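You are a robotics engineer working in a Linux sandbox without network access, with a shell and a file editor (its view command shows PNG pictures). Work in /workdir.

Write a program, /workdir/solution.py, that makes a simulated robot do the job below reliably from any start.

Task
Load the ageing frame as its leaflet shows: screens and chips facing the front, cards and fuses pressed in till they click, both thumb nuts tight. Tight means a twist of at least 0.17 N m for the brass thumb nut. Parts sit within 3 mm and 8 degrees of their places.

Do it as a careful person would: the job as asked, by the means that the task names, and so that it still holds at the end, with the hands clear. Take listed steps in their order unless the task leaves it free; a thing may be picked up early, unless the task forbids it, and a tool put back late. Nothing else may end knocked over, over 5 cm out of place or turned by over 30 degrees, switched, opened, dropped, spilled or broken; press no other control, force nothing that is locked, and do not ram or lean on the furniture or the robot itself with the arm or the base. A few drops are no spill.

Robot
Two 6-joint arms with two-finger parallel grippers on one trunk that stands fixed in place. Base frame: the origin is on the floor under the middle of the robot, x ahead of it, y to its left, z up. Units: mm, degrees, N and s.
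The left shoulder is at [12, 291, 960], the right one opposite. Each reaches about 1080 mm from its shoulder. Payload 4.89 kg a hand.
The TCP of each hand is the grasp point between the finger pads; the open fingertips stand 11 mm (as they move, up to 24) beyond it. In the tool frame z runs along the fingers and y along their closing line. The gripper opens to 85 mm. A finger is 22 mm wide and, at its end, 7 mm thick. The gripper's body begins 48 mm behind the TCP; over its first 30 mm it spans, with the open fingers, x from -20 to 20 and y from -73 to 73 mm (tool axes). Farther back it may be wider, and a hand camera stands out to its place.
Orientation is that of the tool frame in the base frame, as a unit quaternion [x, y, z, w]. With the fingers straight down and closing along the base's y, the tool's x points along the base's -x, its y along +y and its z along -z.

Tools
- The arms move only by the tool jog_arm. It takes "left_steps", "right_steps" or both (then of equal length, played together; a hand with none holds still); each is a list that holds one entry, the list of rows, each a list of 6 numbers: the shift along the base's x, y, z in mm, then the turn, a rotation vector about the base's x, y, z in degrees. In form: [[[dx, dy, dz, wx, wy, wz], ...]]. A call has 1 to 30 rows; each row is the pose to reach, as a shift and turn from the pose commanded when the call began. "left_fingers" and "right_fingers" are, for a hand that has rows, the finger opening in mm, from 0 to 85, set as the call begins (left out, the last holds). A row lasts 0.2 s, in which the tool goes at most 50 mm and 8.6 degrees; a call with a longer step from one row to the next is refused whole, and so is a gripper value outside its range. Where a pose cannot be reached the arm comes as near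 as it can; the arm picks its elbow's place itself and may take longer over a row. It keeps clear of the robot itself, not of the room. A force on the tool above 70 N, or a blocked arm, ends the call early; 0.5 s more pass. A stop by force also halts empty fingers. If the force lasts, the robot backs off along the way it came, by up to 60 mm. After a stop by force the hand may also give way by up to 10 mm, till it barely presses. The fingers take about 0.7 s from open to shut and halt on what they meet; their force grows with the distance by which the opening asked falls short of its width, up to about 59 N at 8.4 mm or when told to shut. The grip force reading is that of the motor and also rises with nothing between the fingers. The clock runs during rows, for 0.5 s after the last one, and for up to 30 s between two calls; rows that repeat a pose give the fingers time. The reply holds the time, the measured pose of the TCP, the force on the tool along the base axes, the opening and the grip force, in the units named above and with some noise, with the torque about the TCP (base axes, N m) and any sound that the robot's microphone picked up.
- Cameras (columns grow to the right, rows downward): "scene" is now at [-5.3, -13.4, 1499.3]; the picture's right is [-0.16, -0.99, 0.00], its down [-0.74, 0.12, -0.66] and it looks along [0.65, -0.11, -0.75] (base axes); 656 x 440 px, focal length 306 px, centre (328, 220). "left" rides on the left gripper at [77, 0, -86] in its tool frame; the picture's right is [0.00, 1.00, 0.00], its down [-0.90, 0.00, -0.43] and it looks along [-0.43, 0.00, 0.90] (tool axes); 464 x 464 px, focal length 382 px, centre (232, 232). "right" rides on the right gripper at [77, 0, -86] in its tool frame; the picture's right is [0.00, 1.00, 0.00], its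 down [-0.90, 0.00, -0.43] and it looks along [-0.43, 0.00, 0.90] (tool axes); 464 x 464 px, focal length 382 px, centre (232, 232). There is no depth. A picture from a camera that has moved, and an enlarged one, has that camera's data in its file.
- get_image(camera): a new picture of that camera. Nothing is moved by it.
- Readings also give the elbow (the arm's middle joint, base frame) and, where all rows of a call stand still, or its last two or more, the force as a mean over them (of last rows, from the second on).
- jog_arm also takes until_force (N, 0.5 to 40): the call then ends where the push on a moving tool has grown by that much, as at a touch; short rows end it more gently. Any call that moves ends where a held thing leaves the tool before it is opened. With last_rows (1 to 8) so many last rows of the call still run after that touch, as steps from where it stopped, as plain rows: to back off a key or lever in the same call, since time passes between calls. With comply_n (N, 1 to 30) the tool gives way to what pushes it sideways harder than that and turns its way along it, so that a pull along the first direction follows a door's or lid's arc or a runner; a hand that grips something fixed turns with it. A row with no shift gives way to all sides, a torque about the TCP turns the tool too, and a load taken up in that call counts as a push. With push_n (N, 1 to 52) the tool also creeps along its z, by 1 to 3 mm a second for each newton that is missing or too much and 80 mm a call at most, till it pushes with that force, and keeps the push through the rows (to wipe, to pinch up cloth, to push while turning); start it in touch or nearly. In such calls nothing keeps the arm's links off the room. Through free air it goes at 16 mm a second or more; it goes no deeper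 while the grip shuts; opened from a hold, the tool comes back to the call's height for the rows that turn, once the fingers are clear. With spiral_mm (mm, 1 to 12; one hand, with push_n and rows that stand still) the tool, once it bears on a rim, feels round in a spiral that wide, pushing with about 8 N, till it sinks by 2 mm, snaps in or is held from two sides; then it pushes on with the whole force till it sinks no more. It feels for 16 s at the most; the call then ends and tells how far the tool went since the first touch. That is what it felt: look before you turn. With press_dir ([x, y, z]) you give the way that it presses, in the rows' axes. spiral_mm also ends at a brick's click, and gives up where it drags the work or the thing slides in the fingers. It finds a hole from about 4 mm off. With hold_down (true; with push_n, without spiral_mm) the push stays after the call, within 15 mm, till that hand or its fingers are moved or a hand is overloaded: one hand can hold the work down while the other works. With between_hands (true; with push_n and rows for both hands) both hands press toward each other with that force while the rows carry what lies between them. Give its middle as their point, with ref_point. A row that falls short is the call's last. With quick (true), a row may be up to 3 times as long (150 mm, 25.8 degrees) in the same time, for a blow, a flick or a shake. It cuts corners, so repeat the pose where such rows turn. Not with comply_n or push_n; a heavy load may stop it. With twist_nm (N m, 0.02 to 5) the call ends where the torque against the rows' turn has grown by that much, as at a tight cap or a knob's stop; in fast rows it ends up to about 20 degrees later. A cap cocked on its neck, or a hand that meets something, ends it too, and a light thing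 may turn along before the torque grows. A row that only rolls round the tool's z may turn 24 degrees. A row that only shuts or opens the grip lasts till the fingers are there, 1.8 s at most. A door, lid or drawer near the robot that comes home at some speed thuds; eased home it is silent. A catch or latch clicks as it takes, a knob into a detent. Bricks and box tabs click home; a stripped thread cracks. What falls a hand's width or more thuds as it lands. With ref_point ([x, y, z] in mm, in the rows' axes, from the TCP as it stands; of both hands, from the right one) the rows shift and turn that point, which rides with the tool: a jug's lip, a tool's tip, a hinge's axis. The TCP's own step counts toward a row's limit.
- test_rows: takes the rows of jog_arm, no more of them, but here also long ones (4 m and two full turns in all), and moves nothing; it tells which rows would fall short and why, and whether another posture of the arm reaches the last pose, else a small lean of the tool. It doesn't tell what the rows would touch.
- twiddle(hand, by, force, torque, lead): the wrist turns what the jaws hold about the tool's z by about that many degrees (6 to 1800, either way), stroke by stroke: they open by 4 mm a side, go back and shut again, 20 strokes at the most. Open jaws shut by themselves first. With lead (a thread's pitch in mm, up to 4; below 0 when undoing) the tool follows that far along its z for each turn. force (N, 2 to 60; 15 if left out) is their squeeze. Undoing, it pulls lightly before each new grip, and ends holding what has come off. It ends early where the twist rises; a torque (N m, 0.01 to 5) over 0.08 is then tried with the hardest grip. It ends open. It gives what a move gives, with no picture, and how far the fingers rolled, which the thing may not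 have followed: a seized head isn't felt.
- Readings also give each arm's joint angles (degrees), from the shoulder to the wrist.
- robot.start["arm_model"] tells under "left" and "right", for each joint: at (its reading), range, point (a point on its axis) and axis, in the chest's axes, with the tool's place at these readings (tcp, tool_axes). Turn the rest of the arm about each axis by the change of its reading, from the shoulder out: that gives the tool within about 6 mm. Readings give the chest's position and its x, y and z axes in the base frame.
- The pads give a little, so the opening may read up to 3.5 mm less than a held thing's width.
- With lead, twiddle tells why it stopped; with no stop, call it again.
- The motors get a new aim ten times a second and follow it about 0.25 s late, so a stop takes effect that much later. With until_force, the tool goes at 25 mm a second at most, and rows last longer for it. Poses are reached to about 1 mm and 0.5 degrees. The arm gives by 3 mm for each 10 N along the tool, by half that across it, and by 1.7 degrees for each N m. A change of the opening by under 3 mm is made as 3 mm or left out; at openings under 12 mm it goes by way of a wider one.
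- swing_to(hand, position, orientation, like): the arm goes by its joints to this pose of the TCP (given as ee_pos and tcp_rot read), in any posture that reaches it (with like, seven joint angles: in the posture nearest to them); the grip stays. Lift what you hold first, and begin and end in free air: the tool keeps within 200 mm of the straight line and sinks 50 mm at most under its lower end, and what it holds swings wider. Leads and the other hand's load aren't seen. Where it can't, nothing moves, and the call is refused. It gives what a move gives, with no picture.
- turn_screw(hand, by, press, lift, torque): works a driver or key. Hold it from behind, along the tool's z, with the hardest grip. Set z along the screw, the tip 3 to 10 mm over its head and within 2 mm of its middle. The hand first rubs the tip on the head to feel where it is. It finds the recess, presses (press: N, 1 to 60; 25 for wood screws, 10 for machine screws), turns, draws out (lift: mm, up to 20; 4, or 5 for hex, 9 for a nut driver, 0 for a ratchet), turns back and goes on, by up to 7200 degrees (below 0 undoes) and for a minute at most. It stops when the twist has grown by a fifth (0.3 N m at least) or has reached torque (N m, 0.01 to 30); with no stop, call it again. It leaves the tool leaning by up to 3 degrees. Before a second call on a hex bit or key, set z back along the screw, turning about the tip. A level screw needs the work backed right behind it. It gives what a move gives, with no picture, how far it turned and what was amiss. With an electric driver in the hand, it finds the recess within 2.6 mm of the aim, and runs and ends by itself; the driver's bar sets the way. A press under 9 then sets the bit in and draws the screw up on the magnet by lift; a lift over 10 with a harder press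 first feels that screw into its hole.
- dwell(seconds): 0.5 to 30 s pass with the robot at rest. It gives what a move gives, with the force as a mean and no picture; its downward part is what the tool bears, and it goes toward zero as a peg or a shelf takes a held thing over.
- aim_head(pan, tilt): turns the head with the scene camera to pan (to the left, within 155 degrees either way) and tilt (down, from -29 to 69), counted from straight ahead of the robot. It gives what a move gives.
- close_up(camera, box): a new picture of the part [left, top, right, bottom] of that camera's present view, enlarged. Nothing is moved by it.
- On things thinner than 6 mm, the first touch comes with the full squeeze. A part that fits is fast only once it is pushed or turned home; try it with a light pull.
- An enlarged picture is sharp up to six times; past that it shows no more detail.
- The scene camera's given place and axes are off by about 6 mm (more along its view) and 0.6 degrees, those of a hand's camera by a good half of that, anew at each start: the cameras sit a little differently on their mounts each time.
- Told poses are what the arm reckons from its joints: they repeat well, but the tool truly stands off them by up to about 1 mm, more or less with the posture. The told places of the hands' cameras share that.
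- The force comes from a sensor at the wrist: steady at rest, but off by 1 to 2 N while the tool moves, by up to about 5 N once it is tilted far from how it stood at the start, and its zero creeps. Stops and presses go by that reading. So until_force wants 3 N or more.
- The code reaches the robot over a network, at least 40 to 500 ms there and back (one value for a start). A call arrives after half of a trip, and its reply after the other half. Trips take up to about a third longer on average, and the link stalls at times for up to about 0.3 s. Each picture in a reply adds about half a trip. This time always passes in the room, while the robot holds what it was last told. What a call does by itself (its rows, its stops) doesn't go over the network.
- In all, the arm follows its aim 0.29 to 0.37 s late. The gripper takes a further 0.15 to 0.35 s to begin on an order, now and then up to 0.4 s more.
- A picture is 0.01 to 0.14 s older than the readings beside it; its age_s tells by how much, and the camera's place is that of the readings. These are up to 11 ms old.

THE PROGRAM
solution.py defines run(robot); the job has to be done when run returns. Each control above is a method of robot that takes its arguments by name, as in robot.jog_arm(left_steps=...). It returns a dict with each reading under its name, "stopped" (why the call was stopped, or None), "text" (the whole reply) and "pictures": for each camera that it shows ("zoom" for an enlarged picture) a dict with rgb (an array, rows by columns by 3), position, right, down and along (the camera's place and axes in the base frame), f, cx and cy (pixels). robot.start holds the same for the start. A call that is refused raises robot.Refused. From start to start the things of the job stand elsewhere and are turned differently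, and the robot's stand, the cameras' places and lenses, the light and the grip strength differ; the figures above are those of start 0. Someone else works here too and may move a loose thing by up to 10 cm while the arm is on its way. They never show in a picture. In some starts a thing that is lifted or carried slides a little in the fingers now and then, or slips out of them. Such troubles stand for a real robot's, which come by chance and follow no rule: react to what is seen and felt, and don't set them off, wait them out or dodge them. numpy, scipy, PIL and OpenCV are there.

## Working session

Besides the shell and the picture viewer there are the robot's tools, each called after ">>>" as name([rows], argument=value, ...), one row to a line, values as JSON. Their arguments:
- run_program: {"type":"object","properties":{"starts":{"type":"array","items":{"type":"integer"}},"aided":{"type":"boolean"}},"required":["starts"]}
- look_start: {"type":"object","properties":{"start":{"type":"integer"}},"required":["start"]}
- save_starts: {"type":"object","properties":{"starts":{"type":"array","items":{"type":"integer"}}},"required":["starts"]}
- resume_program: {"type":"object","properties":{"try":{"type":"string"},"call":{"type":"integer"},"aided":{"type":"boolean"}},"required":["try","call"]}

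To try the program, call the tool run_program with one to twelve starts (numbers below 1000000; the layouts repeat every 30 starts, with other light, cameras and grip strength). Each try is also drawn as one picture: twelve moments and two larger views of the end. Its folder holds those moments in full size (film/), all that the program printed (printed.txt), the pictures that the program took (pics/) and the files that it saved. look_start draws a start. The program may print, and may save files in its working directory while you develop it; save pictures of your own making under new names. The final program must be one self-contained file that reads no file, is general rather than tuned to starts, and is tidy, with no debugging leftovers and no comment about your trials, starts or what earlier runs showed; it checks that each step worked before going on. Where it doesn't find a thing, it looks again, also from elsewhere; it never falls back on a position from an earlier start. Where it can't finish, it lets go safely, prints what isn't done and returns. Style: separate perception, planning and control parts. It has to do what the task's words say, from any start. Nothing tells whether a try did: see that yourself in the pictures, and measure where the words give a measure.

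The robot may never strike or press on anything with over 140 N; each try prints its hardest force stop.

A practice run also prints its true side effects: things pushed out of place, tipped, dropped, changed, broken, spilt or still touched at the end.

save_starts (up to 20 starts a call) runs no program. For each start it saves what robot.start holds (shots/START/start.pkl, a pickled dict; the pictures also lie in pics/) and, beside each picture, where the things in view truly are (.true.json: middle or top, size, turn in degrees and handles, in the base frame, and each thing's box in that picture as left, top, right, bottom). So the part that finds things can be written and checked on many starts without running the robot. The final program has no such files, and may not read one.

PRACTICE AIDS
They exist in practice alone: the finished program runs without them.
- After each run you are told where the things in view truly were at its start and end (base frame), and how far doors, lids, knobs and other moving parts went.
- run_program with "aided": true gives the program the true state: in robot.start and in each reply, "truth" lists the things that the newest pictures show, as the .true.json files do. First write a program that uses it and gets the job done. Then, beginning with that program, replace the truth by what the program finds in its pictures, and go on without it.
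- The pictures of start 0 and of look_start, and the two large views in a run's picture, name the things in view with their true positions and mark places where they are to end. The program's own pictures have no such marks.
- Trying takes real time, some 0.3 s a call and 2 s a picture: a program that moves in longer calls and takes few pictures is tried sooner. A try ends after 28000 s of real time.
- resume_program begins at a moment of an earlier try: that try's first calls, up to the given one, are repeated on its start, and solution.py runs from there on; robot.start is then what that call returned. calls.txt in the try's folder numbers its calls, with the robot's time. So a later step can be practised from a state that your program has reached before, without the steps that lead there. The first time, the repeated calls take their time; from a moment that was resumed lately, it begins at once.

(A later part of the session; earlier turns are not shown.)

View /workdir/tmp/end0.png

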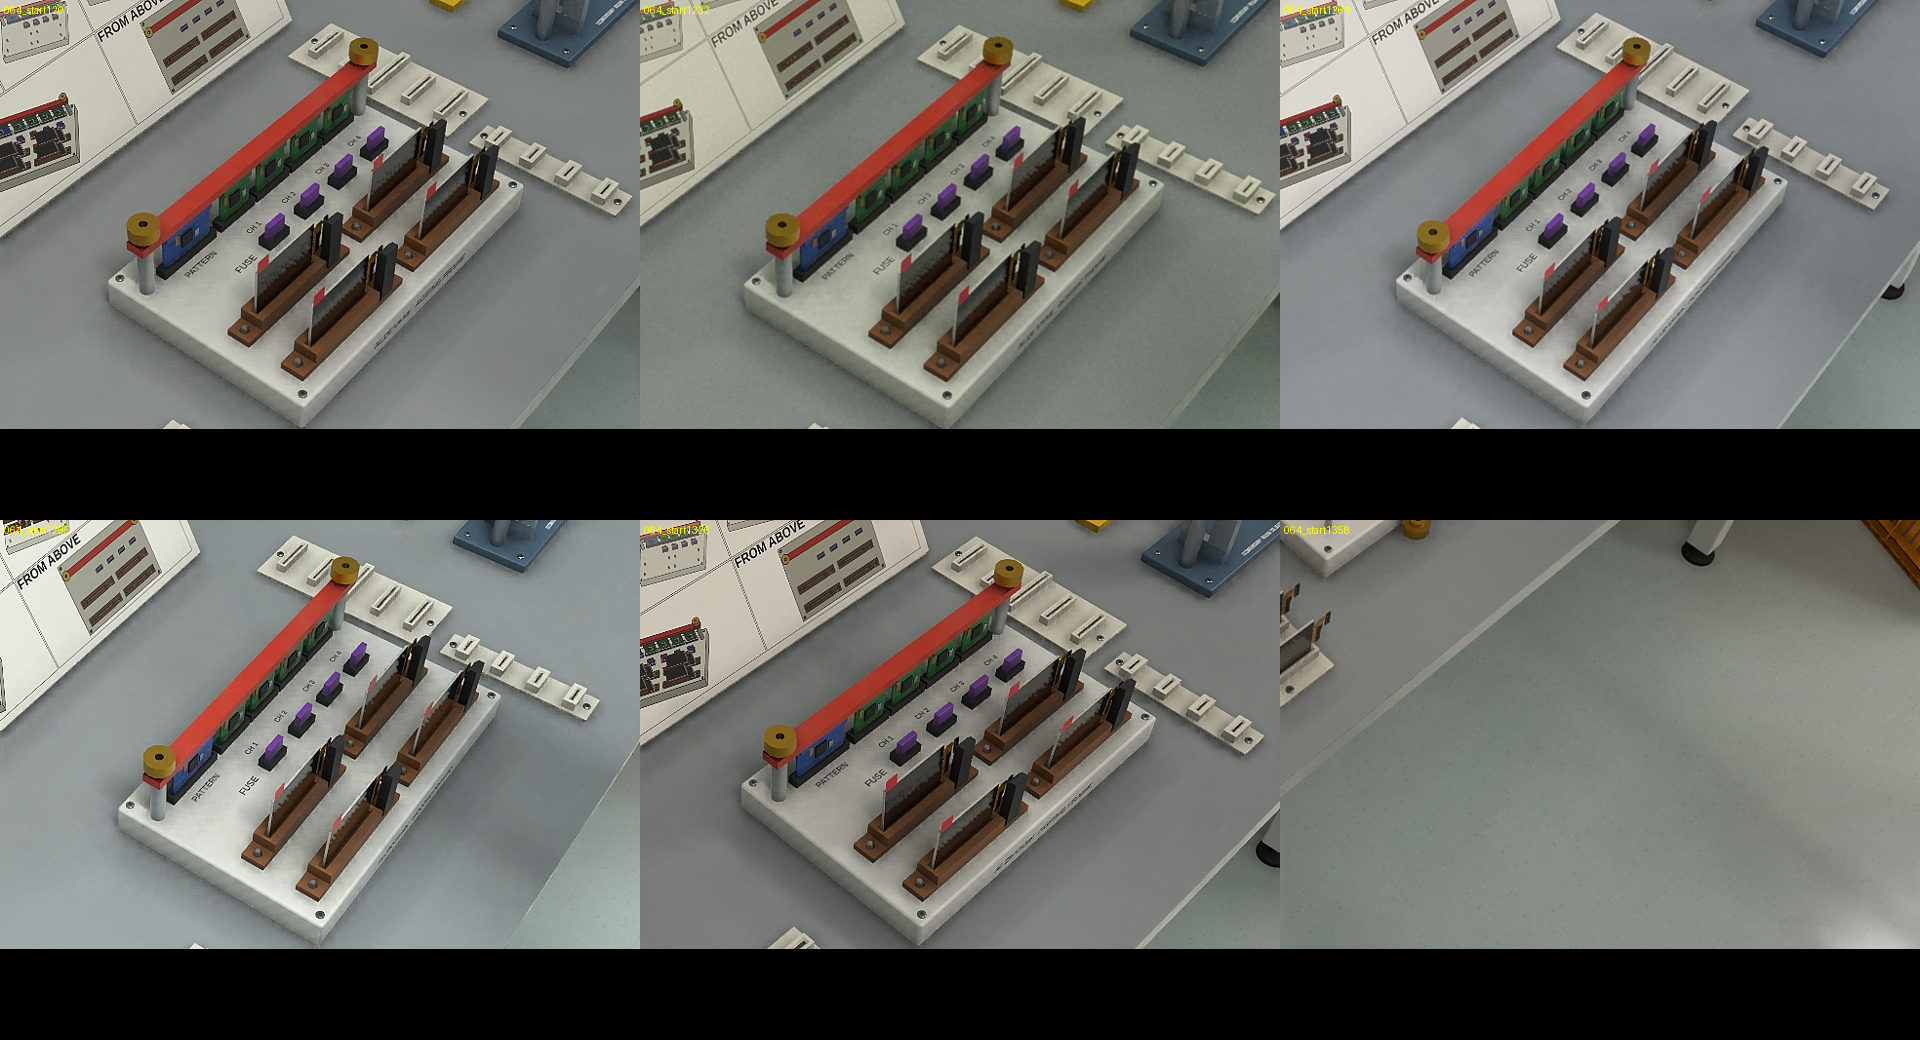

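View /workdir/tmp/end1.png

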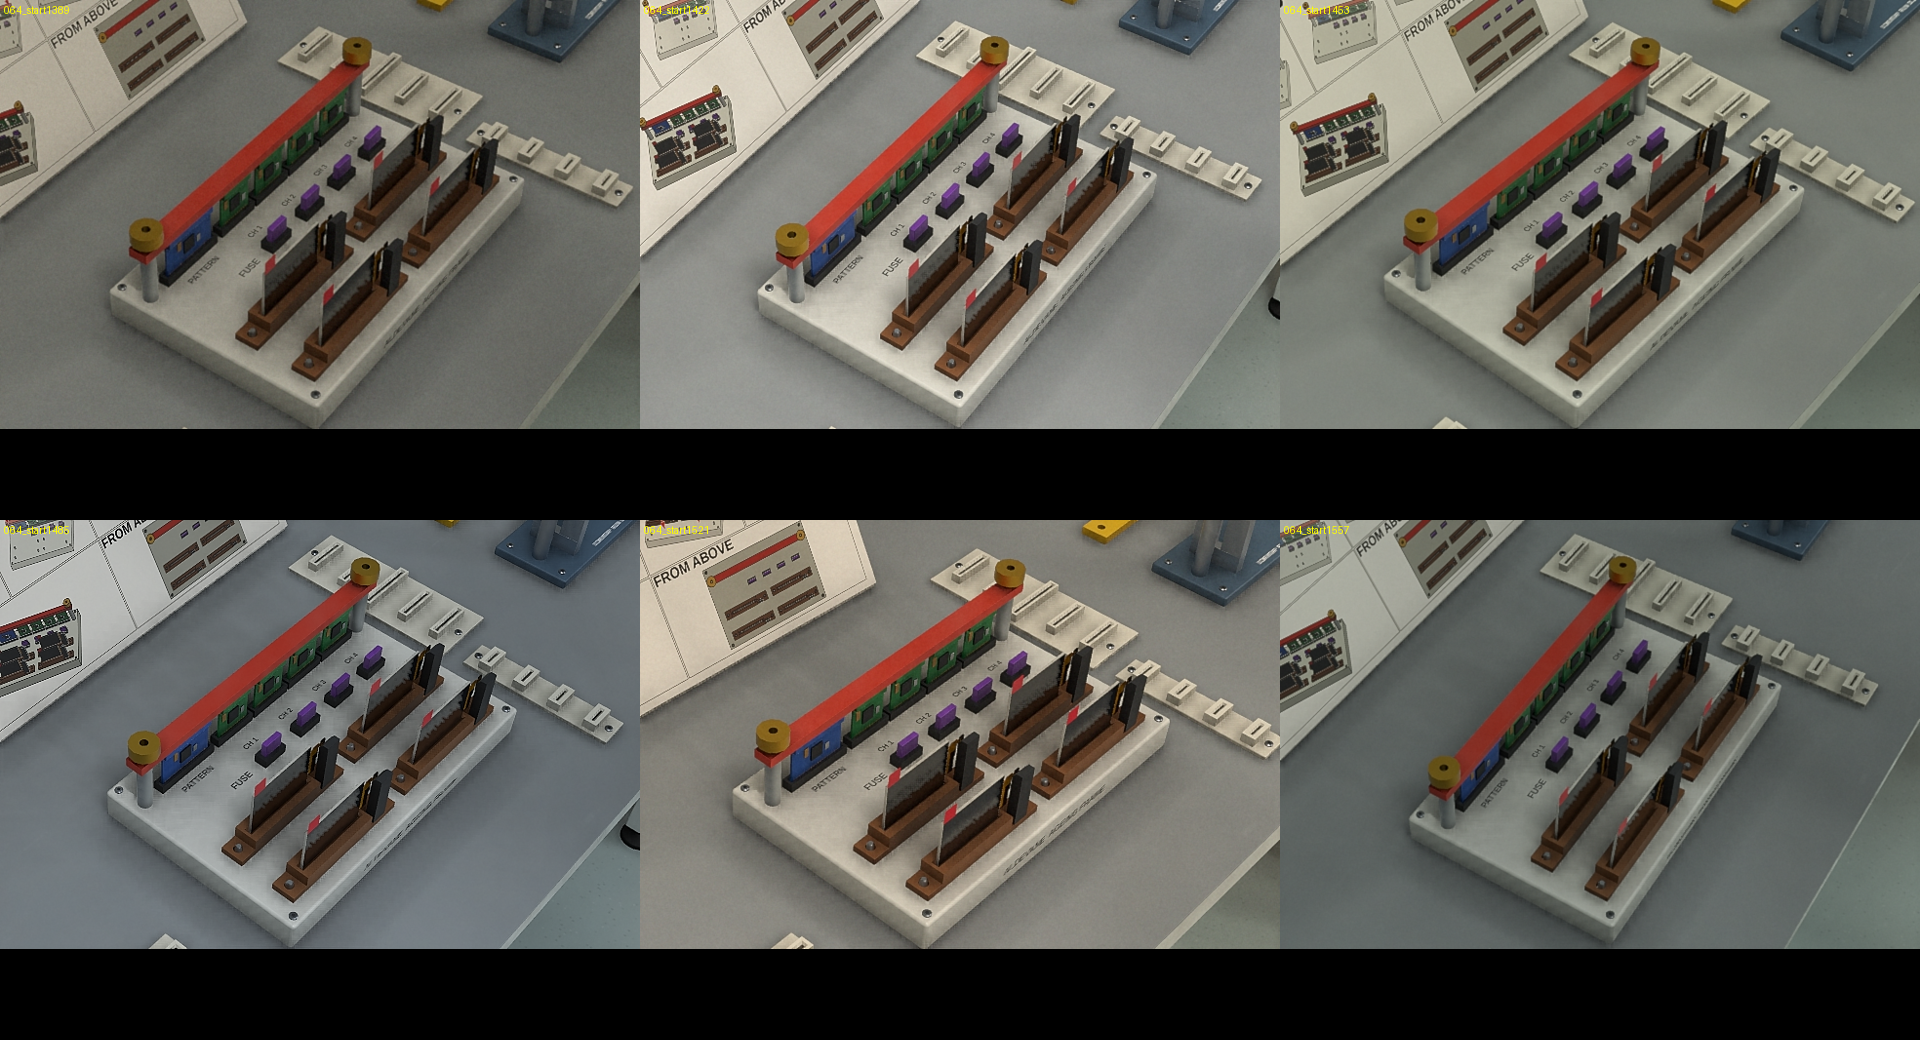

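```bash
cd /workdir && cat src/52_grips.py src/57_planner.py
```

```text
class Grip:
    """A way to hold a part: pose is the tool's pose in the part's frame.

    The fingers close on point, along the part's y when spin is 0, and reach past it by bite. A lean
    above 0 raises the camera's side; aside moves the pads toward the camera. play is the room at each pad
    before the fingers close. With by_touch, the fingertips feel for the surface that the part lies on.
    With sideways, the part's x counts as its up. roll tips the hand about the part's x.
    """

    def __init__(self, point, spin, lean, bite, width, play=5.0, cost=0.0, aside=0.0, by_touch=False, sideways=False,
                 roll=0.0):
        self.pose = (shift(*point) @ turn(X * roll) @ turn(Y * 90 * sideways) @ turn(Z * spin) @ turn(Y * lean)
                     @ FINGERS_DOWN @ shift(aside, 0, bite - tip_reach(width)))
        self.width, self.opening, self.cost, self.by_touch = width, width + 2 * play, cost, by_touch
        self.least_width = max(width / 2, width - 3)
        self.label = (tuple(point), spin, lean, play, 'touch' * by_touch, 'sideways' * sideways, roll)  #dev


class Pinch:
    """A grip that is made up for a part in a tight spot."""

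    by_touch = True

    def __init__(self, pose, width, opening, cost):
        self.pose, self.width, self.opening, self.cost = pose, width, opening, cost
        self.least_width = min(width / 2, 3.0)
        self.label = ('pinch', width, opening, cost)  #dev

    def resembles(self, other):
        return length(step_between(self.pose, other.pose) * (1, 1, 1, 0.2, 0.2, 0.2)) < 4


def either_way(*angles):
    return [sign * angle for angle in angles for sign in (1, -1)]


FACES, EDGES = (0, 180), (90, -90)
LEANS = [0] + either_way(10, 20, 28, 35, 42)
SLANTS = either_way(33, 39, 45, 52, 60, 75, 90, 105, 120, 135)


def flat_grips(point, width, depth, leans, play, cost, sideways=False):
    """Grips by the edges of a part that lies on a face: the fingertips reach down to depth below a point in it.

    At a lean of 90 the tool stands square on the face; otherwise a corner of each pad holds the part.
    Below 62 the same grip can then hold the part upright.
    """
    grips = []
    for spin, lean in itertools.product(EDGES, leans):
        under = -depth * np.sign(spin) * np.sign(lean)
        aside = 0.0 if abs(lean) == 90 else -11.0 * np.sign(lean) * np.sign(90 - abs(lean))
        grips.append(Grip(point + under * Y, spin, lean, 0, width, play, cost, aside, True, sideways))
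    return grips


def all_round(point, spins, bite, width, play, cost, sideways=False):
    """Grips on a point from every side."""
    return [Grip(point, spin, lean, bite, width, play, cost, sideways=sideways)
            for spin in spins for lean in range(-165, 181, 15)]


def card_grips(width):
    return ([Grip((0, 0, 39), spin, lean, 8, 8, 4.5) for spin in FACES for lean in LEANS]
            + [Grip((0, 0, 28), spin, lean, 9, width, 4, 3.0) for spin in EDGES for lean in LEANS])


def fallen_card_grips(width):
    return (flat_grips((0, 0, 39), width, 2.9, SLANTS, 3.5, 2.0) + all_round((0, 0, 39), EDGES, 5, width, 3.5, 1.5)
            + all_round((0, 0, 16), EDGES, 7, width, 3.5, 4.0) + all_round((0, 0, 39), FACES, 4, 8, 4.5, 1.0)
            + flat_grips((0, 0, 22), 44, 0.5, SLANTS[4:], 3.5, 5.0, True)
            + all_round((0, 0, 22), EDGES, 7, 44, 3.5, 4.0, True))


GRIPS = {
    PATTERN_CARD: card_grips(52.0),
    DRIVER_CARD: card_grips(34.0),
    FUSE: ([Grip((0, 0, 14), spin, lean, 4.5 - abs(lean) / 9, 5, 4) for spin in FACES for lean in LEANS[:5]]
           + [Grip((0, 0, 14), spin, lean, 4.5 - abs(lean) / 9, 19, 3, 1.0) for spin in EDGES for lean in LEANS[:7]]
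           + flat_grips((0, 0, 14.5), 19, 1.8, (-35, -40), 3, 0.0)
           + flat_grips((0, 0, 13), 19, 1.8, (90, -90), 3, 0.0)
           + flat_grips((0, 0, 13), 19, 1.8, (-50, -60, 60, -75, 75, 105, -105, 120, -120, 135), 3, 0.5)),
    BAR: [Grip((x, 0, 1), spin, 0, 0, 16, 5, abs(x) / 20) for spin in FACES for x in (0, 30, -30, 60, -60)],
    NUT: [Grip((0, 0, 4.5), spin, 0, 0, 23, 5) for spin in range(0, 360, 30)],
    CRADLE: ([Grip((x, 0, 9), spin, lean, 6.5 - abs(lean) / 6, 20, 4, abs(x) / 20)
              for spin in FACES for x in (0, -25) for lean in LEANS[:7]]
             + [Grip((40, -6.25, 42), spin, lean, 8, 14, 4, 4.0) for spin in EDGES for lean in LEANS[:7]]
             + [Grip((40, -6.25, 42), spin, lean, 8, 7.5, 5, 6.0) for spin in FACES for lean in LEANS[:7]]),
    DISPLAY: [Grip((2, 0, 38), spin, lean, 8, 2.3, 5.5, spin / 60) for spin in FACES for lean in LEANS[:7]],
}

# Further grips for a bar that lies close beside something: nearer its ends, or with the hand tipped away.
HEMMED_BAR_GRIPS = [Grip((x, 0, 1 + 18.5 * np.sin(np.radians(abs(roll)))), spin, 0, 0, 16, 3,
                         1 + abs(x) / 30 + abs(roll) / 8, roll=roll)
                    for spin in FACES for x in [0] + either_way(45, 90, 120) for roll in [0] + either_way(4, 8)]

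# Further grips for parts that have fallen over.
FALLEN_GRIPS = {
    PATTERN_CARD: fallen_card_grips(52.0),
    DRIVER_CARD: fallen_card_grips(34.0),
    FUSE: [Grip((0, 0, 13), spin, lean, 1.5, 5, 4, 2.0)
           for spin in FACES for lean in either_way(45, 65, 90, 135) + [180]],
    BAR: [Grip((x, 0, 4), spin, lean, 5, 8, 5, abs(x) / 20, sideways=True)
          for spin in EDGES for lean in either_way(90) for x in (0, 50, -50)],
    NUT: [Grip((0, 0, 9), spin, lean, 0.5 if lean % 90 else 4, 23, 4, 2.0)
          for spin in range(0, 360, 30) for lean in either_way(45, 90, 135) + [180]],
    CRADLE: (flat_grips((40, -6.25, 40), 14, 3.1, SLANTS, 4, 3.0) + all_round((40, -6.25, 42), EDGES, 6, 14, 4, 3.0)
             + all_round((-8, 0, 8), FACES, 4, 20, 4, 3.0) + all_round((-8, 0, 8), EDGES, 5, 16, 4, 3.0, True)),
    DISPLAY: (flat_grips((0, 0, 46), 65.6, 0.75, SLANTS[:12], 3, 5.0)
              + flat_grips((0, 0, 8), 65.6, 0.75, either_way(110, 130, 150), 3, 5.0)
              + flat_grips((-8, 0, 24.25), 48.5, 0.75, either_way(60, 120, 140), 3.5, 4.0, True)
              + flat_grips((20, 0, 24.25), 48.5, 0.75, SLANTS[:12], 3.5, 3.0, True)
              + flat_grips((4, 0, 24.25), 48.5, 0.75, SLANTS[12:], 3.5, 3.0, True)
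              + all_round((14, 0, 24.25), EDGES, 6, 48.5, 3.5, 2.0, True)
              + all_round((8, 0, 30), FACES, 4, 2.3, 5.5, 1.0)),
}


def squeeze(points):
    """How the pads would close on a part, given as a point for each mm, from between the fingertips in the tool's axes.

    Gives the risk that it escapes, the middle and the width of what they hold, and the opening that it needs; or None.
    """
    held, rims, passed = (points[(abs(points[:, 0]) < 11 - rim) & (points[:, 2] < -rim)]
                          for rim in (1.8, 0, -1.5))
    if len(held) < 65:
        return None
    low, high = held[:, 1].min(), held[:, 1].max()
    first, second = held[held[:, 1] < low + 0.6][:, ::2], held[held[:, 1] > high - 0.6][:, ::2]
    skew = KDTree(first).query(second)[0].min() / max(high - low, 1.0)
    middle, width = (low + high) / 2, np.ptp(rims[:, 1])
    wedge, opening = (width - (high - low)) / 1.8, 2 * (np.abs(passed[:, 1] - middle).max() + 2.5)
    if skew > 0.5 or wedge > 1.0 or high - low < 1.5 or opening > WIDE_OPEN:
        return None
    risk = 10 * skew + 4 * wedge + 4 / np.sqrt(min(len(first), len(second))) + 3 * max(1 - len(held) / 2300, 0)
    return risk, middle, width, opening


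def pinch_attitudes(thing):
    """Attitudes of the tool in which the pads meet a part's faces squarely. A fuse is small enough to take any."""
    if thing.kind is FUSE:
        return [turn(Z * yaw) @ turn(Y * lean) @ turn(X * roll) @ FINGERS_DOWN
                for yaw, lean, roll in itertools.product(range(0, 180, 10), (0, 25, -25, 42, -42), (0, 12, -12))]
    return [turn(Z * np.degrees(np.arctan2(-x, y))) @ turn(X * np.degrees(np.arcsin(z))) @ turn(Y * lean) @ FINGERS_DOWN
            for x, y, z in thing.pose[:3, :3].T if abs(z) < 0.6 for lean in range(-50, 51, 10)]


def is_near(solid, thing):
    """Whether a solid may be in the way of fingers that take a part."""
    return clearance([solid], thing.solids(), 45.0) < 45.0


def pinches(thing, obstacles):
    """Grips on a part for which the fingers have room: the safest for each attitude of the tool."""
    firm, limp = ([GLASS], [PULL_TAB, FLEX_TAIL]) if thing.kind is DISPLAY else (thing.kind.bulk, [])
    body = carry(thing.pose, np.concatenate([lattice(solid) for solid in firm]))
    near = [solid for solid in obstacles if is_near(solid, thing)] + carried(thing.pose, limp)
    found = []
    for attitude in pinch_attitudes(thing):
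        points, holds = carry(inverse(attitude), body), []
        for aside in np.arange(points[:, 0].min() - 6, points[:, 0].max() + 6, thing.kind.span / 12):
            strip = points[abs(points[:, 0] - aside) < 12.5]
            strip = strip[strip[:, 2] < strip[:, 2].min() + 16]
            for depth in strip[:, 2].min() + np.arange(2.5, 14, 0.75):
                tips = carry(attitude, box((aside - 11, aside + 11), [strip[:, 1].mean()], [depth]))
                hold = tips[:, 2].min() > body[:, 2].min() - 1.5 and squeeze(strip - (aside, 0, depth))
                if hold:
                    risk, middle, width, opening = hold
                    holds.append((risk + (180 - tilt_of(attitude)) / 25,
                                  attitude @ shift(aside, middle, depth - tip_reach(width)), width, opening))
        for risk, tool, width, opening in sorted(holds, key=lambda hold: hold[0]):
            fingers = finger_solids(width) + finger_solids(opening)
            if all(clearance(carried(raised(tool, rise), fingers), near, 2.0) > 0.3 + rise for rise in (0.9, 0.0)):
                found += [Pinch(inverse(thing.pose) @ tool @ turn(Z * spin), width, opening, risk) for spin in FACES]
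                break
    fresh = [pinch for pinch in found if not any(pinch.resembles(other) for other in thing.failed)]
    return sorted(fresh, key=lambda pinch: pinch.cost)[:60]


def hover_pose(tool, distance=55.0):
    """Pose short of a grip, from which the hand's camera has the part in its middle."""
    return tool @ shift(z=-distance)


def viewpoint(chain, camera_seat, point, yaw, lean, distance):
    """Pose of a tool whose camera looks at a point from a distance. It leans toward the arm's shoulder."""
    outward = np.radians(chain.bearing(point))
    attitude = turn(np.array([np.sin(outward), -np.cos(outward), 0]) * lean) @ turn(Z * yaw) @ FINGERS_DOWN
    return shift(*point) @ attitude @ shift(*-carry(camera_seat, Z * distance))


def over(tool, height):
    """Pose from which the open fingers come down on a grip: above it, in the plane of the pads."""
    upward = Z - tool[:3, 1] * tool[2, 1]
    return shift(*upward * height / length(upward)) @ tool
class Move:
    """One part's trip in one hand: to its seat, or, where seat is None, to a rest on the way.

    After a makeshift move it is open how the part will come to lie.
    """

    def __init__(self, thing, arm, grip, target, seat, cost, makeshift=False):
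        self.thing, self.arm, self.grip, self.target, self.seat, self.cost = thing, arm, grip, target, seat, cost
        self.makeshift = makeshift


class Planner:
    """Chooses the arm, the grip and the rests for a part. Of the arms it needs only their kinematic chains."""

    RELAY_COST, SECOND_ARM_COST, FAILURE_COST, MAKESHIFT_COST = 6.0, 4.0, 4.0, 36.0

    def __init__(self, bench, arms):
        self.bench, self.arms = bench, arms

    def obstacles(self, thing):
        """What the hand has to stay clear of when it handles a part."""
        solids = self.bench.obstacles([thing], unknown=True)
        if not thing.cramped:
            return solids
        return [inset(solid, 2.0) if solid[:, 2].max() > thing.middle[2] and is_near(solid, thing) else solid
                for solid in solids]

    def holding_cost(self, arm, grip, pose, obstacles):
        """How awkward it is to hold a part at a pose with a grip; infinite where it is out of reach or too tight."""
        tool = raised(pose @ grip.pose, 0.5 * grip.by_touch)
        lean = 180.0 - tilt_of(tool)
        if lean > 62 or abs(tool[2, 1]) > 0.6:
            return np.inf
        hand = hand_solids(grip.opening)
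        if clearance(carried(tool, finger_solids(grip.width) + hand), obstacles, 1.0) < 0.3:
            return np.inf
        way = [solid for height in (3, 15, 35) for solid in carried(over(tool, height), hand)]
        gap = clearance(way, obstacles, 3.0)
        joints = arm.chain.solve(tool) if gap > 0.5 else None
        if joints is None or arm.chain.solve(raised(tool, 35), relaxed=True) is None:
            return np.inf
        if clearance(arm.chain.solids(joints), obstacles, 5.0) < 5.0:
            return np.inf
        camera_low = max(-tool[2, 0], 0.0)
        return lean / 12 + 3 * camera_low + (3.0 - gap) + max(0.0, 25 - joints[2]) / 12 + abs(joints[5]) / 400

    def seating_cost(self, arm, grip, seat, pose, obstacles):
        """The same at a seat. A hard push wants the tool upright, and any seat a firm grip."""
        cost = self.holding_cost(arm, grip, pose, obstacles) + 20 * (grip not in GRIPS[seat.kind])
        return cost + seat.clicks * (180.0 - tilt_of(pose @ grip.pose)) / 3

    def holds(self, thing, improvised=()):
        """Each arm with each grip, and what that choice costs by itself."""
        further = FALLEN_GRIPS[thing.kind] if thing.lies else HEMMED_BAR_GRIPS if thing.kind is BAR else []
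        grips = GRIPS[thing.kind] + further + list(improvised)
        return [(arm, grip, grip.cost + k * self.SECOND_ARM_COST + self.FAILURE_COST * thing.failed.count(grip))
                for k, arm in enumerate(self.arms) for grip in grips]

    def direct_move(self, things, seat):
        """The cheapest way to bring one of these parts to a seat in one go, or None."""
        best, least = None, np.inf
        for thing in things:
            obstacles = self.obstacles(thing)
            for arm, grip, cost in self.holds(thing):
                cost += len(thing.failed)
                if cost + (180.0 - tilt_of(thing.pose @ grip.pose)) / 12 >= least:
                    continue
                cost += self.holding_cost(arm, grip, thing.pose, obstacles)
                for target in seat.poses(self.bench.frame) if cost < least else ():
                    total = cost + self.seating_cost(arm, grip, seat, target, obstacles)
                    if total < least:
                        best, least = Move(thing, arm, grip, target, seat, total), total
        return best

    def open_spots(self, thing):
        """Places where a part can be laid down with room all round: on the frame, or else on the bench."""
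        bench, size = self.bench, np.ptp(np.concatenate(thing.kind.bulk), axis=0).max()
        spots = ([bench.frame @ shift(x, -45) for x in (60, -60, 0)]
                 + [bench.ground @ shift(x, -145) for x in (90, 30, -30, -90)]
                 + [bench.ground @ shift(x, y) for x, y in ((-210, 70), (-210, 130), (60, 145), (-60, 145), (0, 145))])
        room = block(0, 0, size + 31, min(size + 17, 90), (0, 9))
        parts = [solid for other in bench.things if other is not thing for solid in other.solids()]
        return [spot for spot in spots if clearance([carry(spot, room)], parts) > 0][:3]

    def rests(self, thing):
        """Poses in which a part can be put down, to be taken again another way."""
        bench, kind = self.bench, thing.kind
        holders = [pose for held, pose in bench.holders if held is kind or kind in CARDS and held is PATTERN_CARD]
        if kind is FUSE and bench.fuse_rack is not None:
            holders = [bench.fuse_rack @ shift(0, y, FUSE_IN_HOLDER) for y in FUSE_HOLDERS]
        stances = [np.eye(4)] + [DISPLAY_ON_SIDE] * (kind is DISPLAY and thing.lies)
        in_holders = [holder @ turn(Z * spin) @ stance for holder in holders for spin in FACES for stance in stances]
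        in_open = []
        if kind in (CRADLE, BAR, NUT):
            in_open += [bench.ground @ shift(x, y) @ turn(Z * yaw)
                        for x, y in ((0, -140), (-90, -140), (90, -140), (-210, 70), (-210, 130), (0, 145))
                        for yaw in (0, 90, 180, -90)]
        if kind is BAR:
            in_open += [bench.ground @ shift(x, y) @ turn(Z * spin)
                        for x, y, spin in itertools.product((0, 30, -30), (134, 160), FACES)]
        if kind is FUSE:
            in_open += [spot @ turn(Z * yaw) @ kind.lying(True) @ turn(Z * spin)
                        for spot, yaw, spin in itertools.product(self.open_spots(thing), (0, 45, -45), FACES)]
        elif thing.lies and kind is not BAR:
            in_open += [spot @ turn(Z * yaw) @ kind.lying(thing.pose[2, 1] > 0)
                        for spot, yaw in itertools.product(self.open_spots(thing), range(0, 360, 45))]
        others = [solid for other in bench.things if other is not thing for solid in other.solids()]
        fixed = self.obstacles(thing)
        in_open = [pose for pose in in_open if clearance(carried(raised(pose, 1.0), kind.bulk), fixed, 1.0) > 0.5]
        return [pose for pose in in_holders + in_open if clearance(carried(pose, kind.bulk), others, 5.0) >= 5.0]

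    def relayed_move(self, thing, seat, improvised=()):
        """The first move of the cheapest way to a seat by one or two rests, or None."""
        obstacles, holds = self.obstacles(thing), self.holds(thing, improvised)
        seats = seat.poses(self.bench.frame)
        poses = [thing.pose] + self.rests(thing)
        costs = np.array([[self.holding_cost(arm, grip, pose, obstacles) for arm, grip, _ in holds] for pose in poses]
                         + [[self.seating_cost(arm, grip, seat, pose, obstacles) for arm, grip, _ in holds]
                            for pose in seats])
        legs = costs[:, None] + costs[None] + [cost for _, _, cost in holds]
        to_go = legs.min(2)[:, -len(seats):].min(1)
        to_go = np.minimum(to_go, (legs.min(2) + to_go + self.RELAY_COST).min(1))
        totals = (legs[0] + to_go[:, None] + self.RELAY_COST + len(thing.failed))[1:-len(seats)]
        if not totals.size or totals.min() == np.inf:
            return None
        rest, hold = np.unravel_index(totals.argmin(), totals.shape)
        return Move(thing, *holds[hold][:2], poses[1 + rest], None, totals.min())

    def makeshift_move(self, thing, improvised):
        """A move that lifts a part out of a tight spot or an odd attitude, in any grip that holds.

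        It lays the part down in the open, as flat as it can.
        """
        bench, kind = self.bench, thing.kind
        obstacles = self.obstacles(thing)
        offers = [(arm, grip, cost) for arm, grip, cost in self.holds(thing, improvised) if grip not in thing.failed]
        options = []
        for arm, grip, cost in offers:
            cost += self.holding_cost(arm, grip, thing.pose, obstacles) / 4
            for tip in [0 * Y] + either_way(25 * Y, 50 * Y, 33 * X) if cost < np.inf else ():
                pose = thing.pose @ grip.pose @ turn(tip) @ inverse(grip.pose)
                slant = 1 - abs(pose[2, 2 if kind in (BAR, NUT) else 1])
                options.append((cost + 12 * slant + length(tip) / 25, arm, grip, pose))
        for cost, arm, grip, pose in sorted(options, key=lambda option: option[0])[:60]:
            fingers = carried(grip.pose, finger_solids(grip.opening))
            lowest = np.concatenate(carried(pose, kind.bulk + fingers))[:, 2].min()
            middle = np.concatenate(carried(pose, kind.bulk)).mean(0)
            for spot, yaw in itertools.product(self.open_spots(thing), (0, 60, -60, 120, -120)):
                target = spot @ placed(0.5 * Z, yaw - yaw_of(spot)) @ shift(*-middle[:2], -lowest) @ pose
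                if (clearance(carried(target, kind.bulk), obstacles, 1.0) > 0.3
                        and self.holding_cost(arm, grip, target, obstacles) < np.inf):
                    return Move(thing, arm, grip, target, None, cost, makeshift=True)
        return None

    def improvised_move(self, thing, seat):
        """A move for a part that the usual grips don't suit, or None."""
        improvised = pinches(thing, self.obstacles(thing))
        relayed = None if thing.kind is FUSE else self.relayed_move(thing, seat, improvised)
        return relayed or self.makeshift_move(thing, improvised)

    def best_move(self, things, seat):
        best = self.direct_move(things, seat)
        if best is None or best.cost > 2 * self.RELAY_COST + 4:
            moves = [best] + [self.relayed_move(thing, seat) for thing in things]
            best = min((move for move in moves if move), key=lambda move: move.cost, default=None)
        studied = [thing for thing in things if not thing.doubtful]
        if best is None or best.cost > self.MAKESHIFT_COST and seat.kind is FUSE:
            moves = (self.improvised_move(thing, seat) for thing in studied)
            best = next((move for move in moves if move), best)
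        if best is None and not all(thing.cramped for thing in studied):
            for thing in studied:
                thing.cramped = True
            return self.best_move(studied, seat)
        return best

    def plan(self, seat):
        """The next move toward filling a seat, or None. A part that has fallen comes first, as it may be in the way."""
        things, space = self.bench.loose(seat.kind), carried(seat.poses(self.bench.frame)[0], seat.kind.bulk)
        things = [thing for thing in things if clearance(thing.solids(), space, 1.0) < 0] or things
        fallen = [thing for thing in things if len(thing.failed) < 3 and (
            thing.lies and seat.kind is not FUSE or clearance(thing.solids(), [self.bench.over_frame], 1.0) < 0)]
        return fallen and self.best_move(fallen, seat) or self.best_move(things, seat)

    def is_free(self, arm, pose, opening):
        """Whether a hand can stand at a pose with room to spare."""
        joints = arm.chain.solve(pose, relaxed=True)
        return joints is not None and clearance(carried(pose, hand_solids(opening)) + arm.chain.solids(joints),
                                                self.bench.obstacles(unknown=True), 8.0) >= 8.0

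    def sighting(self, arm, tool, kind):
        """Pose near a grip, and opening, from which the hand's camera sees the part well."""
        back = 190 if kind is BAR else 55
        aside = shift(*carry(self.bench.frame, -45 * Y) - self.bench.frame[:3, 3]) if kind is DISPLAY else np.eye(4)
        for distance, rise in ((back, 0), (back, 20), (55, 20), (45, 40), (20, 60), (0, 60), (0, 90)):
            pose = aside @ raised(hover_pose(tool, distance), rise)
            if self.is_free(arm, pose, WIDE_OPEN):
                return pose, WIDE_OPEN
        return over(tool, 35), None

    def lookouts(self, point, distance, spins, camera_seats):
        """Arms and poses from which a hand's camera looks at a point, the handiest first."""
        for arm, lean, spin in itertools.product(self.arms, (0, 15, 30), spins):
            pose = viewpoint(arm.chain, camera_seats[arm], point, yaw_of(self.bench.frame) + spin, lean, distance)
            if self.is_free(arm, pose, WIDE_OPEN):
                yield arm, pose

    def press_grip(self, arm, thing, top):
        """The handiest way to set the shut fingers on a part's top, or None."""
        obstacles = self.obstacles(thing)
        grips = [Grip((0, 0, 0), spin, lean, -11 * np.sin(np.radians(abs(lean))), 0, 0)
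                 for spin in FACES + EDGES for lean in LEANS[:5]]
        costs = [self.holding_cost(arm, grip, top, obstacles) for grip in grips]
        return grips[int(np.argmin(costs))] if min(costs) < np.inf else None
```

```bash
cd /workdir && cat src/76_trip.py src/80_job.py
```

```text
class Trip:
    """Carries out one move: takes the part, brings it to its target and leaves it there."""

    TIGHT = 0.25
    FUSE_CREEP = 0.6
    TIP_ROOM = 1.2
    RETRY_SHIFTS = ((0, 0), (0.7, 0), (0, 0), (0, 0.9), (0, -0.9), (-0.9, 0))

    def __init__(self, station, move):
        self.station, self.bench, self.planner = station, station.bench, station.planner
        self.thing, self.kind, self.arm, self.grip = move.thing, move.thing.kind, move.arm, move.grip
        self.target, self.seat, self.makeshift = move.target, move.seat, move.makeshift
        self.camera = station.cameras[self.arm]
        self.held, self.sure = None, True

    def run(self):
        self.station.call_up(self.arm)
        self.sight()
        origin = self.thing.pose
        try:
            self.take()
            if self.seat and self.set_in():
                self.let_go()
                self.confirm()
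            elif self.seat or not self.put_down(self.target):
                self.put_down(origin)
                self.fail("it didn't go in")
        finally:
            if self.held is not None:
                self.abandon()

    def fail(self, reason):
        self.thing.failed.append(self.grip)
        raise Mishap(reason)

    def go_to_sighting(self, pose):
        place, opening = self.planner.sighting(self.arm, pose @ self.grip.pose, self.kind)
        return self.station.travel(self.arm, place, opening or self.grip.opening)

    def sight(self):
        """Looks at the part from near its grip, and makes sure that the grip still suits."""
        if not self.go_to_sighting(self.thing.pose):
            self.fail("there is no way to it")
        if not self.station.inspect(self.camera, self.thing):
            raise Mishap("it doesn't lie as it was last seen")
        pose = raised(self.thing.pose, 0.4 * self.grip.by_touch)
        if self.planner.holding_cost(self.arm, self.grip, pose, self.planner.obstacles(self.thing)) == np.inf:
            raise Mishap("the grip doesn't suit")

    def come_down(self, tool):
        """Lowers the open fingers onto a grip, and gives the height by which they fell short of it.

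        Beside a fuse the fingertips rise off the surface again, as they may jam if they shut while they bear on it.
        """
        arm, grip = self.arm, self.grip
        for height, stride in ((6, 4.0), (-2.5 * grip.by_touch, 1.0)):
            aim = over(tool, height)[2, 3]
            if arm.feel(over(arm.pose, aim - arm.pose[2, 3]), 4, stride):
                aim = arm.pose[2, 3]
                break
        reached = arm.pose[2, 3]
        if self.kind is FUSE and grip.by_touch:
            arm.move(raised(arm.pose, reached - aim + self.TIP_ROOM), 3)
        return reached - tool[2, 3]

    def take(self):
        """Grips the part and lifts it."""
        arm, grip, thing = self.arm, self.grip, self.thing
        tool = thing.pose @ grip.pose
        if not self.station.travel(arm, over(tool, 30), grip.opening):
            self.fail("there is no way to it")
        arm.settle(over(tool, 30))
        thing.views = []
        short = self.come_down(tool)
        gripped = short < 1.5 and grip.least_width < arm.set_fingers(0) < grip.width + 2.0
        slack = inverse(arm.pose) @ tool
        log('take', short, arm.width, slack[:3, 3], rotvec_of(slack))  #dev
        if not gripped:
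            self.let_go()
            thing.doubtful = True
            self.fail("the fingers didn't get hold of it")
        self.held = nudge(np.r_[slack[:3, 3], rotvec_of(slack)] * (1, 0, 1, 0, 1, 0)) @ inverse(grip.pose)
        self.lift(14)

    @property
    def part(self):
        """The held part's pose."""
        return self.arm.pose @ self.held

    def height_over(self, pose):
        return self.part[2, 3] - pose[2, 3]

    def lift(self, height):
        self.arm.ease()
        self.arm.move(raised(self.arm.pose, height), 4)
        self.check_hold()

    def check_hold(self):
        if self.arm.width < self.grip.least_width:
            self.thing.pose = self.part
            self.bench.lose(self.thing)
            self.held = None
            self.arm.ease()
            self.arm.move(raised(self.arm.pose, 40), 10, self.grip.opening)
            raise Mishap("it slipped out of the fingers")

    def hover_height(self, pose, entry):
        """The least height over a pose at which the hand and the part have room to move sideways."""
        solids = hand_solids(self.arm.width) + carried(self.held, self.kind.bulk)
        obstacles = self.bench.obstacles([self.thing])
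        for height in entry + np.arange(8, 60, 6):
            if clearance(carried(raised(pose, height) @ inverse(self.held), solids), obstacles) >= 6.0:
                return height
        return entry + 8

    def bring(self, pose, height):
        """Carries the part to a height over a pose. Tells whether it arrived."""
        tool = raised(pose, height) @ inverse(self.held)
        arrived = (length(step_between(self.arm.pose, tool)) < 6
                   or self.station.travel(self.arm, tool, stride=35, load=carried(self.held, self.kind.bulk),
                                          but=[self.thing]))
        self.check_hold()
        return arrived

    def look_in_hand(self):
        """Measures how the part sits in the fingers, or finds that this isn't sure. Gives the hand's picture."""
        arm, thing = self.arm, self.thing
        thing.pose = self.part
        points = surroundings(thing, 14)
        views = [self.camera.look(points), self.station.scene.look(points, 1.3)]
        fit = held_pose(views, self.kind, arm.pose, self.held, self.grip.width, self.bench.obstacles([thing]))
        log('in hand', fit.values, fit.support, fit.count, 'truth', truth_off(self.station, thing))  #dev
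        self.sure = fit.support > 0.55 or fit.count < 20
        if fit.support > 0.55:
            thing.pose, self.held = fit.pose, inverse(arm.pose) @ fit.pose
        return views[0]

    def approach(self, pose, entry, strict=False):
        """Lines the part up over a pose and lowers it till it touches. Tells whether it got there.

        If strict, it only does so when it is sure how the part sits in the fingers.
        """
        arm, bench = self.arm, self.bench
        hover = self.hover_height(pose, entry)
        if not self.bring(pose, hover):
            return False
        view = self.look_in_hand()
        if strict and not self.sure:
            return False
        if self.kind is FUSE or self.kind in CARDS:
            frame = frame_as_seen(view, bench.frame, [each for thing in bench.things for each in thing.solids()])
            log('frame as seen', frame.values, frame.support, frame.count)  #dev
            if frame.support > 0.7 and frame.count > 40:
                pose = frame.pose @ inverse(bench.frame) @ pose
        arm.settle(raised(pose, hover) @ inverse(self.held))
        log('above', show(self.station, self.part))  #dev
        for height, stride in ((entry + 2.5, 3.0), (-3.0, 1.0)):
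            if arm.feel(raised(arm.pose, height - self.height_over(pose)), 4, stride):
                break
        log('contact', show(self.station, self.part))  #dev
        self.check_hold()
        return True

    def back_out(self, pose, entry):
        self.lift(max(self.hover_height(pose, entry) - self.height_over(pose), 3.0))

    def lies_at(self, pose, height):
        """Whether a new look shows the held part in line with a pose, and no higher over it than this."""
        self.look_in_hand()
        off = step_between(pose, self.part)
        log('lies at', off)  #dev
        return self.sure and length(off[:2]) < 2.5 and -2.5 < off[2] < height and length(off[3:]) < 6.0

    @property
    def clicked(self):
        return self.station.link.clicked

    def set_in(self):
        """Brings the part home in its seat. Tells whether it went in.

        Under the hard push that a fuse needs the hand creeps away from the shoulder, so it starts a little short.
        """
        drive = self.push_in if self.seat.clicks else self.screw_down if self.kind is NUT else self.slip_in
        inward = -turn(Z * self.arm.chain.bearing(self.target[:3, 3]))[:3, :2]
        self.station.link.clicked = False
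        for aside in np.add(self.RETRY_SHIFTS, (self.FUSE_CREEP * (self.kind is FUSE), 0)):
            aim = shift(*inward @ aside) @ self.target
            if self.approach(aim, self.seat.entry, strict=True) and drive(self.target, self.seat.entry):
                return True
            self.back_out(self.target, self.seat.entry)
        return False

    def push_in(self, pose, entry):
        """Pushes a card or a fuse into its socket. Tells whether it is in, with or without its click."""
        arm = self.arm
        for force, highest in ((12, entry + 3.0), (26, entry + 0.3), (40, entry)):
            if not self.clicked and self.height_over(pose) < highest:
                arm.shove(force, self.height_over(pose))
                log('push', force, show(self.station, self.part))  #dev
        arm.ease()
        log('eased', show(self.station, self.part))  #dev
        self.check_hold()
        return self.clicked or (self.height_over(pose) < entry - 2.5 and self.lies_at(pose, entry - 2.5))

    def find_opening(self, pose, entry):
        """If the part bears on the rim of its hole or slot: pushes lightly, and then feels round for it."""
        for options in ({}, {"spiral_mm": 2.5}):
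            if entry - 2.5 < self.height_over(pose) < entry + 3.0:
                self.arm.press(10, **options)
                self.arm.ease()
                log('opening', options, show(self.station, self.part))  #dev
                self.check_hold()

    def slip_in(self, pose, entry):
        """Lets a part down onto its pins or into its slot. Tells whether it is down."""
        self.find_opening(pose, entry)
        if self.height_over(pose) > 1.5:
            self.arm.feel(raised(self.arm.pose, -3 - self.height_over(pose)), 8, 1.0)
            log('deeper', show(self.station, self.part))  #dev
            self.check_hold()
        return self.lies_at(pose, min(entry - 2.5, 5.5))

    def screw_down(self, pose, entry):
        """Runs a nut down its stud. Tells whether it is tight; if it isn't, it is in the fingers again."""
        arm = self.arm
        self.find_opening(pose, entry)
        height = self.height_over(pose)
        if height > entry - 2.5:
            return False
        for _ in range(6):
            reply = arm.twiddle(1800, self.TIGHT, THREAD_PITCH)
            height = max(height - THREAD_PITCH * reply["fingers rolled"] / 360, 0.0)
            log('twiddle', reply['stopped'], height, show(self.station, self.part))  #dev
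            if "torque asked for" in (reply["stopped"] or "") and height < 2.5:
                return True
            if self.height_over(pose) > height + 1.5:
                arm.feel(raised(arm.pose, height - self.height_over(pose)), 5, 2.0)
        for _ in range(4):
            arm.twiddle(-1800, 2 * self.TIGHT, -THREAD_PITCH)
            if arm.width < self.grip.width + 2.5:
                return False
        self.let_go()
        raise Trouble("a thumb nut neither tightens nor comes off")

    def goes_into_holder(self, pose, entry):
        """Lets the part down into a rack. Where its pose in the fingers isn't sure, the depth alone has to tell."""
        return self.slip_in(pose, entry) or not self.sure and self.height_over(pose) < entry - 2.5

    def put_down(self, rest):
        """Leaves the part at a rest, or where it came from. Tells whether it did.

        A card leans one way or the other in its rack, so its pose there is in doubt.
        """
        thing, kind = self.thing, self.kind
        entry = HOLDER_DEPTHS[kind] if stands_in_holder(kind, rest) and not self.makeshift else 0.0
        for aside in (0.0, 1.5, -1.5):
            pose = rest @ shift(y=aside if entry else 0.0)
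            if self.approach(pose, max(entry, 4.0)) and (not entry or self.goes_into_holder(pose, entry)):
                thing.pose = self.bench.settled(kind, self.part, thing)
                as_planned = self.sure and self.height_over(pose) < 1.5 and not self.makeshift and kind not in CARDS
                thing.doubtful = not as_planned or thing.lies and (kind is not FUSE or self.seat is not None)
                thing.failed, thing.cramped = thing.failed if self.seat else [], False
                self.let_go()
                return True
            self.back_out(pose, entry)
        return False

    def abandon(self):
        """Sets the part down on whatever is under it."""
        self.arm.ease()
        self.arm.feel(raised(self.arm.pose, self.bench.height - 2 - self.part[2, 3]), 5, 3.0)
        self.thing.pose, self.thing.doubtful = self.part, True
        self.let_go()

    def let_go(self):
        self.arm.ease()
        self.arm.set_fingers(self.grip.opening)
        self.held = None
        self.arm.move(over(self.arm.pose, 25), 6)

    def press_home(self):
        """Presses on the part's top with the shut fingers till it clicks. Tells whether it is home."""
        arm, pose = self.arm, self.thing.pose @ shift(z=self.kind.height)
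        grip = self.planner.press_grip(arm, self.thing, pose)
        if grip is None or not self.station.travel(arm, raised(pose, 20) @ grip.pose, 0):
            return False
        arm.settle(raised(pose, 15) @ grip.pose)
        home = (self.target @ shift(z=self.kind.height) @ grip.pose)[2, 3]
        if arm.feel(raised(arm.pose, home - 2 - arm.pose[2, 3]), 5, 1.5):
            for force in (26, 40, 40):
                if not self.clicked and arm.pose[2, 3] < home + self.seat.entry:
                    arm.shove(force, 5.0)
            arm.ease()
        proud = arm.pose[2, 3] - home
        log('pressed home', self.clicked, proud)  #dev
        arm.move(raised(arm.pose, 25), 6)
        return self.clicked or abs(proud) < 1.0

    def confirm(self):
        """Looks whether the part sits in its seat, and presses it home if it hasn't clicked yet."""
        thing = self.thing
        thing.pose = self.target
        self.go_to_sighting(self.target)
        fit = self.station.check_seat(self.camera, thing)
        off = step_between(self.target, fit.pose)
        log('seated', show(self.station, fit.pose), fit.support, truth_near(self.station, thing))  #dev
        unclicked = self.seat.clicks and not self.clicked
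        if fit.support < (0.72 if unclicked else 0.6):
            self.bench.lose(thing)
            raise Mishap("it isn't in its seat")
        thing.pose = fit.pose
        if not (sits_at(raised(self.target, off[2]), fit.pose) and self.press_home() if unclicked
                else sits_at(self.target, fit.pose)):
            self.fail("it doesn't sit right")
        thing.pose, thing.fitted, self.seat.thing = self.target, True, thing
# ======================================================================================================
# The job
# ======================================================================================================

class Job:
    MOVES_PER_SEAT = 24

    def __init__(self, robot):
        self.station = Station(robot)
        self.seats = leaflet_steps()

    def next_move(self, seat):
        """Plans the next move for a seat, after a new look at the bench if a part is missing or nothing suits."""
        station = self.station
        for second_look in (False, True):
            if second_look:
                station.bench.forget(seat.kind)
            if second_look or (station.bench.missing() and not station.bench.surveyed):
                station.survey()
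            move = station.planner.plan(seat)
            for thing in [move.thing] if move else station.bench.loose(seat.kind):
                if thing.doubtful:
                    station.study(thing)
                    return None
            if move:
                return move
        raise Trouble(f"no part for {seat.name} was found within reach")

    def work_on(self, seat):
        """Makes one move for a seat. Where things keep going wrong, it looks the frame and the bench over again."""
        seat.moves += 1
        if seat.moves > self.MOVES_PER_SEAT:
            raise Trouble(f"{seat.name} couldn't be fitted")
        try:
            dump_state(self)  #dev
            move = self.next_move(seat)
            dump_state(self)  #dev
            if move:
                log('MOVE', seat.name, 'seat' if move.seat else ('rest', show(self.station, move.target)), move.arm.side, move.grip.label, move.cost, 'from', show(self.station, move.thing.pose))  #dev
                Trip(self.station, move).run()
        except Mishap as mishap:
            print(f"{seat.name}: {mishap}")
            log('MISHAP', seat.name, str(mishap))  #dev
            seat.mishaps += 1
            if seat.mishaps % 3 == 0:
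                self.station.review(self.seats)
                self.station.survey()

    def undone(self):
        return [seat for seat in self.seats if not seat.thing]

    def run(self):
        """Fills the seats in their order. The frame is looked over before the bar covers the cards, and at the end."""
        try:
            self.station.set_up()
            while self.undone():
                seat = self.undone()[0]
                self.work_on(seat)
                if seat.thing and (not self.undone() or self.undone()[0].kind is BAR):
                    self.station.review(self.seats)
        finally:
            self.station.park(self.station.arms)


def run(robot):
    robot = Logged(robot)  #dev
    job = Job(robot)
    try:
        job.run()
    except (Trouble, Mishap) as trouble:
        print(f"Stopped: {trouble}")
        log('STOPPED', str(trouble))  #dev
    undone = [seat.name for seat in job.undone()]
    print("Not done: " + ", ".join(undone) if undone else "The frame is loaded.")
```

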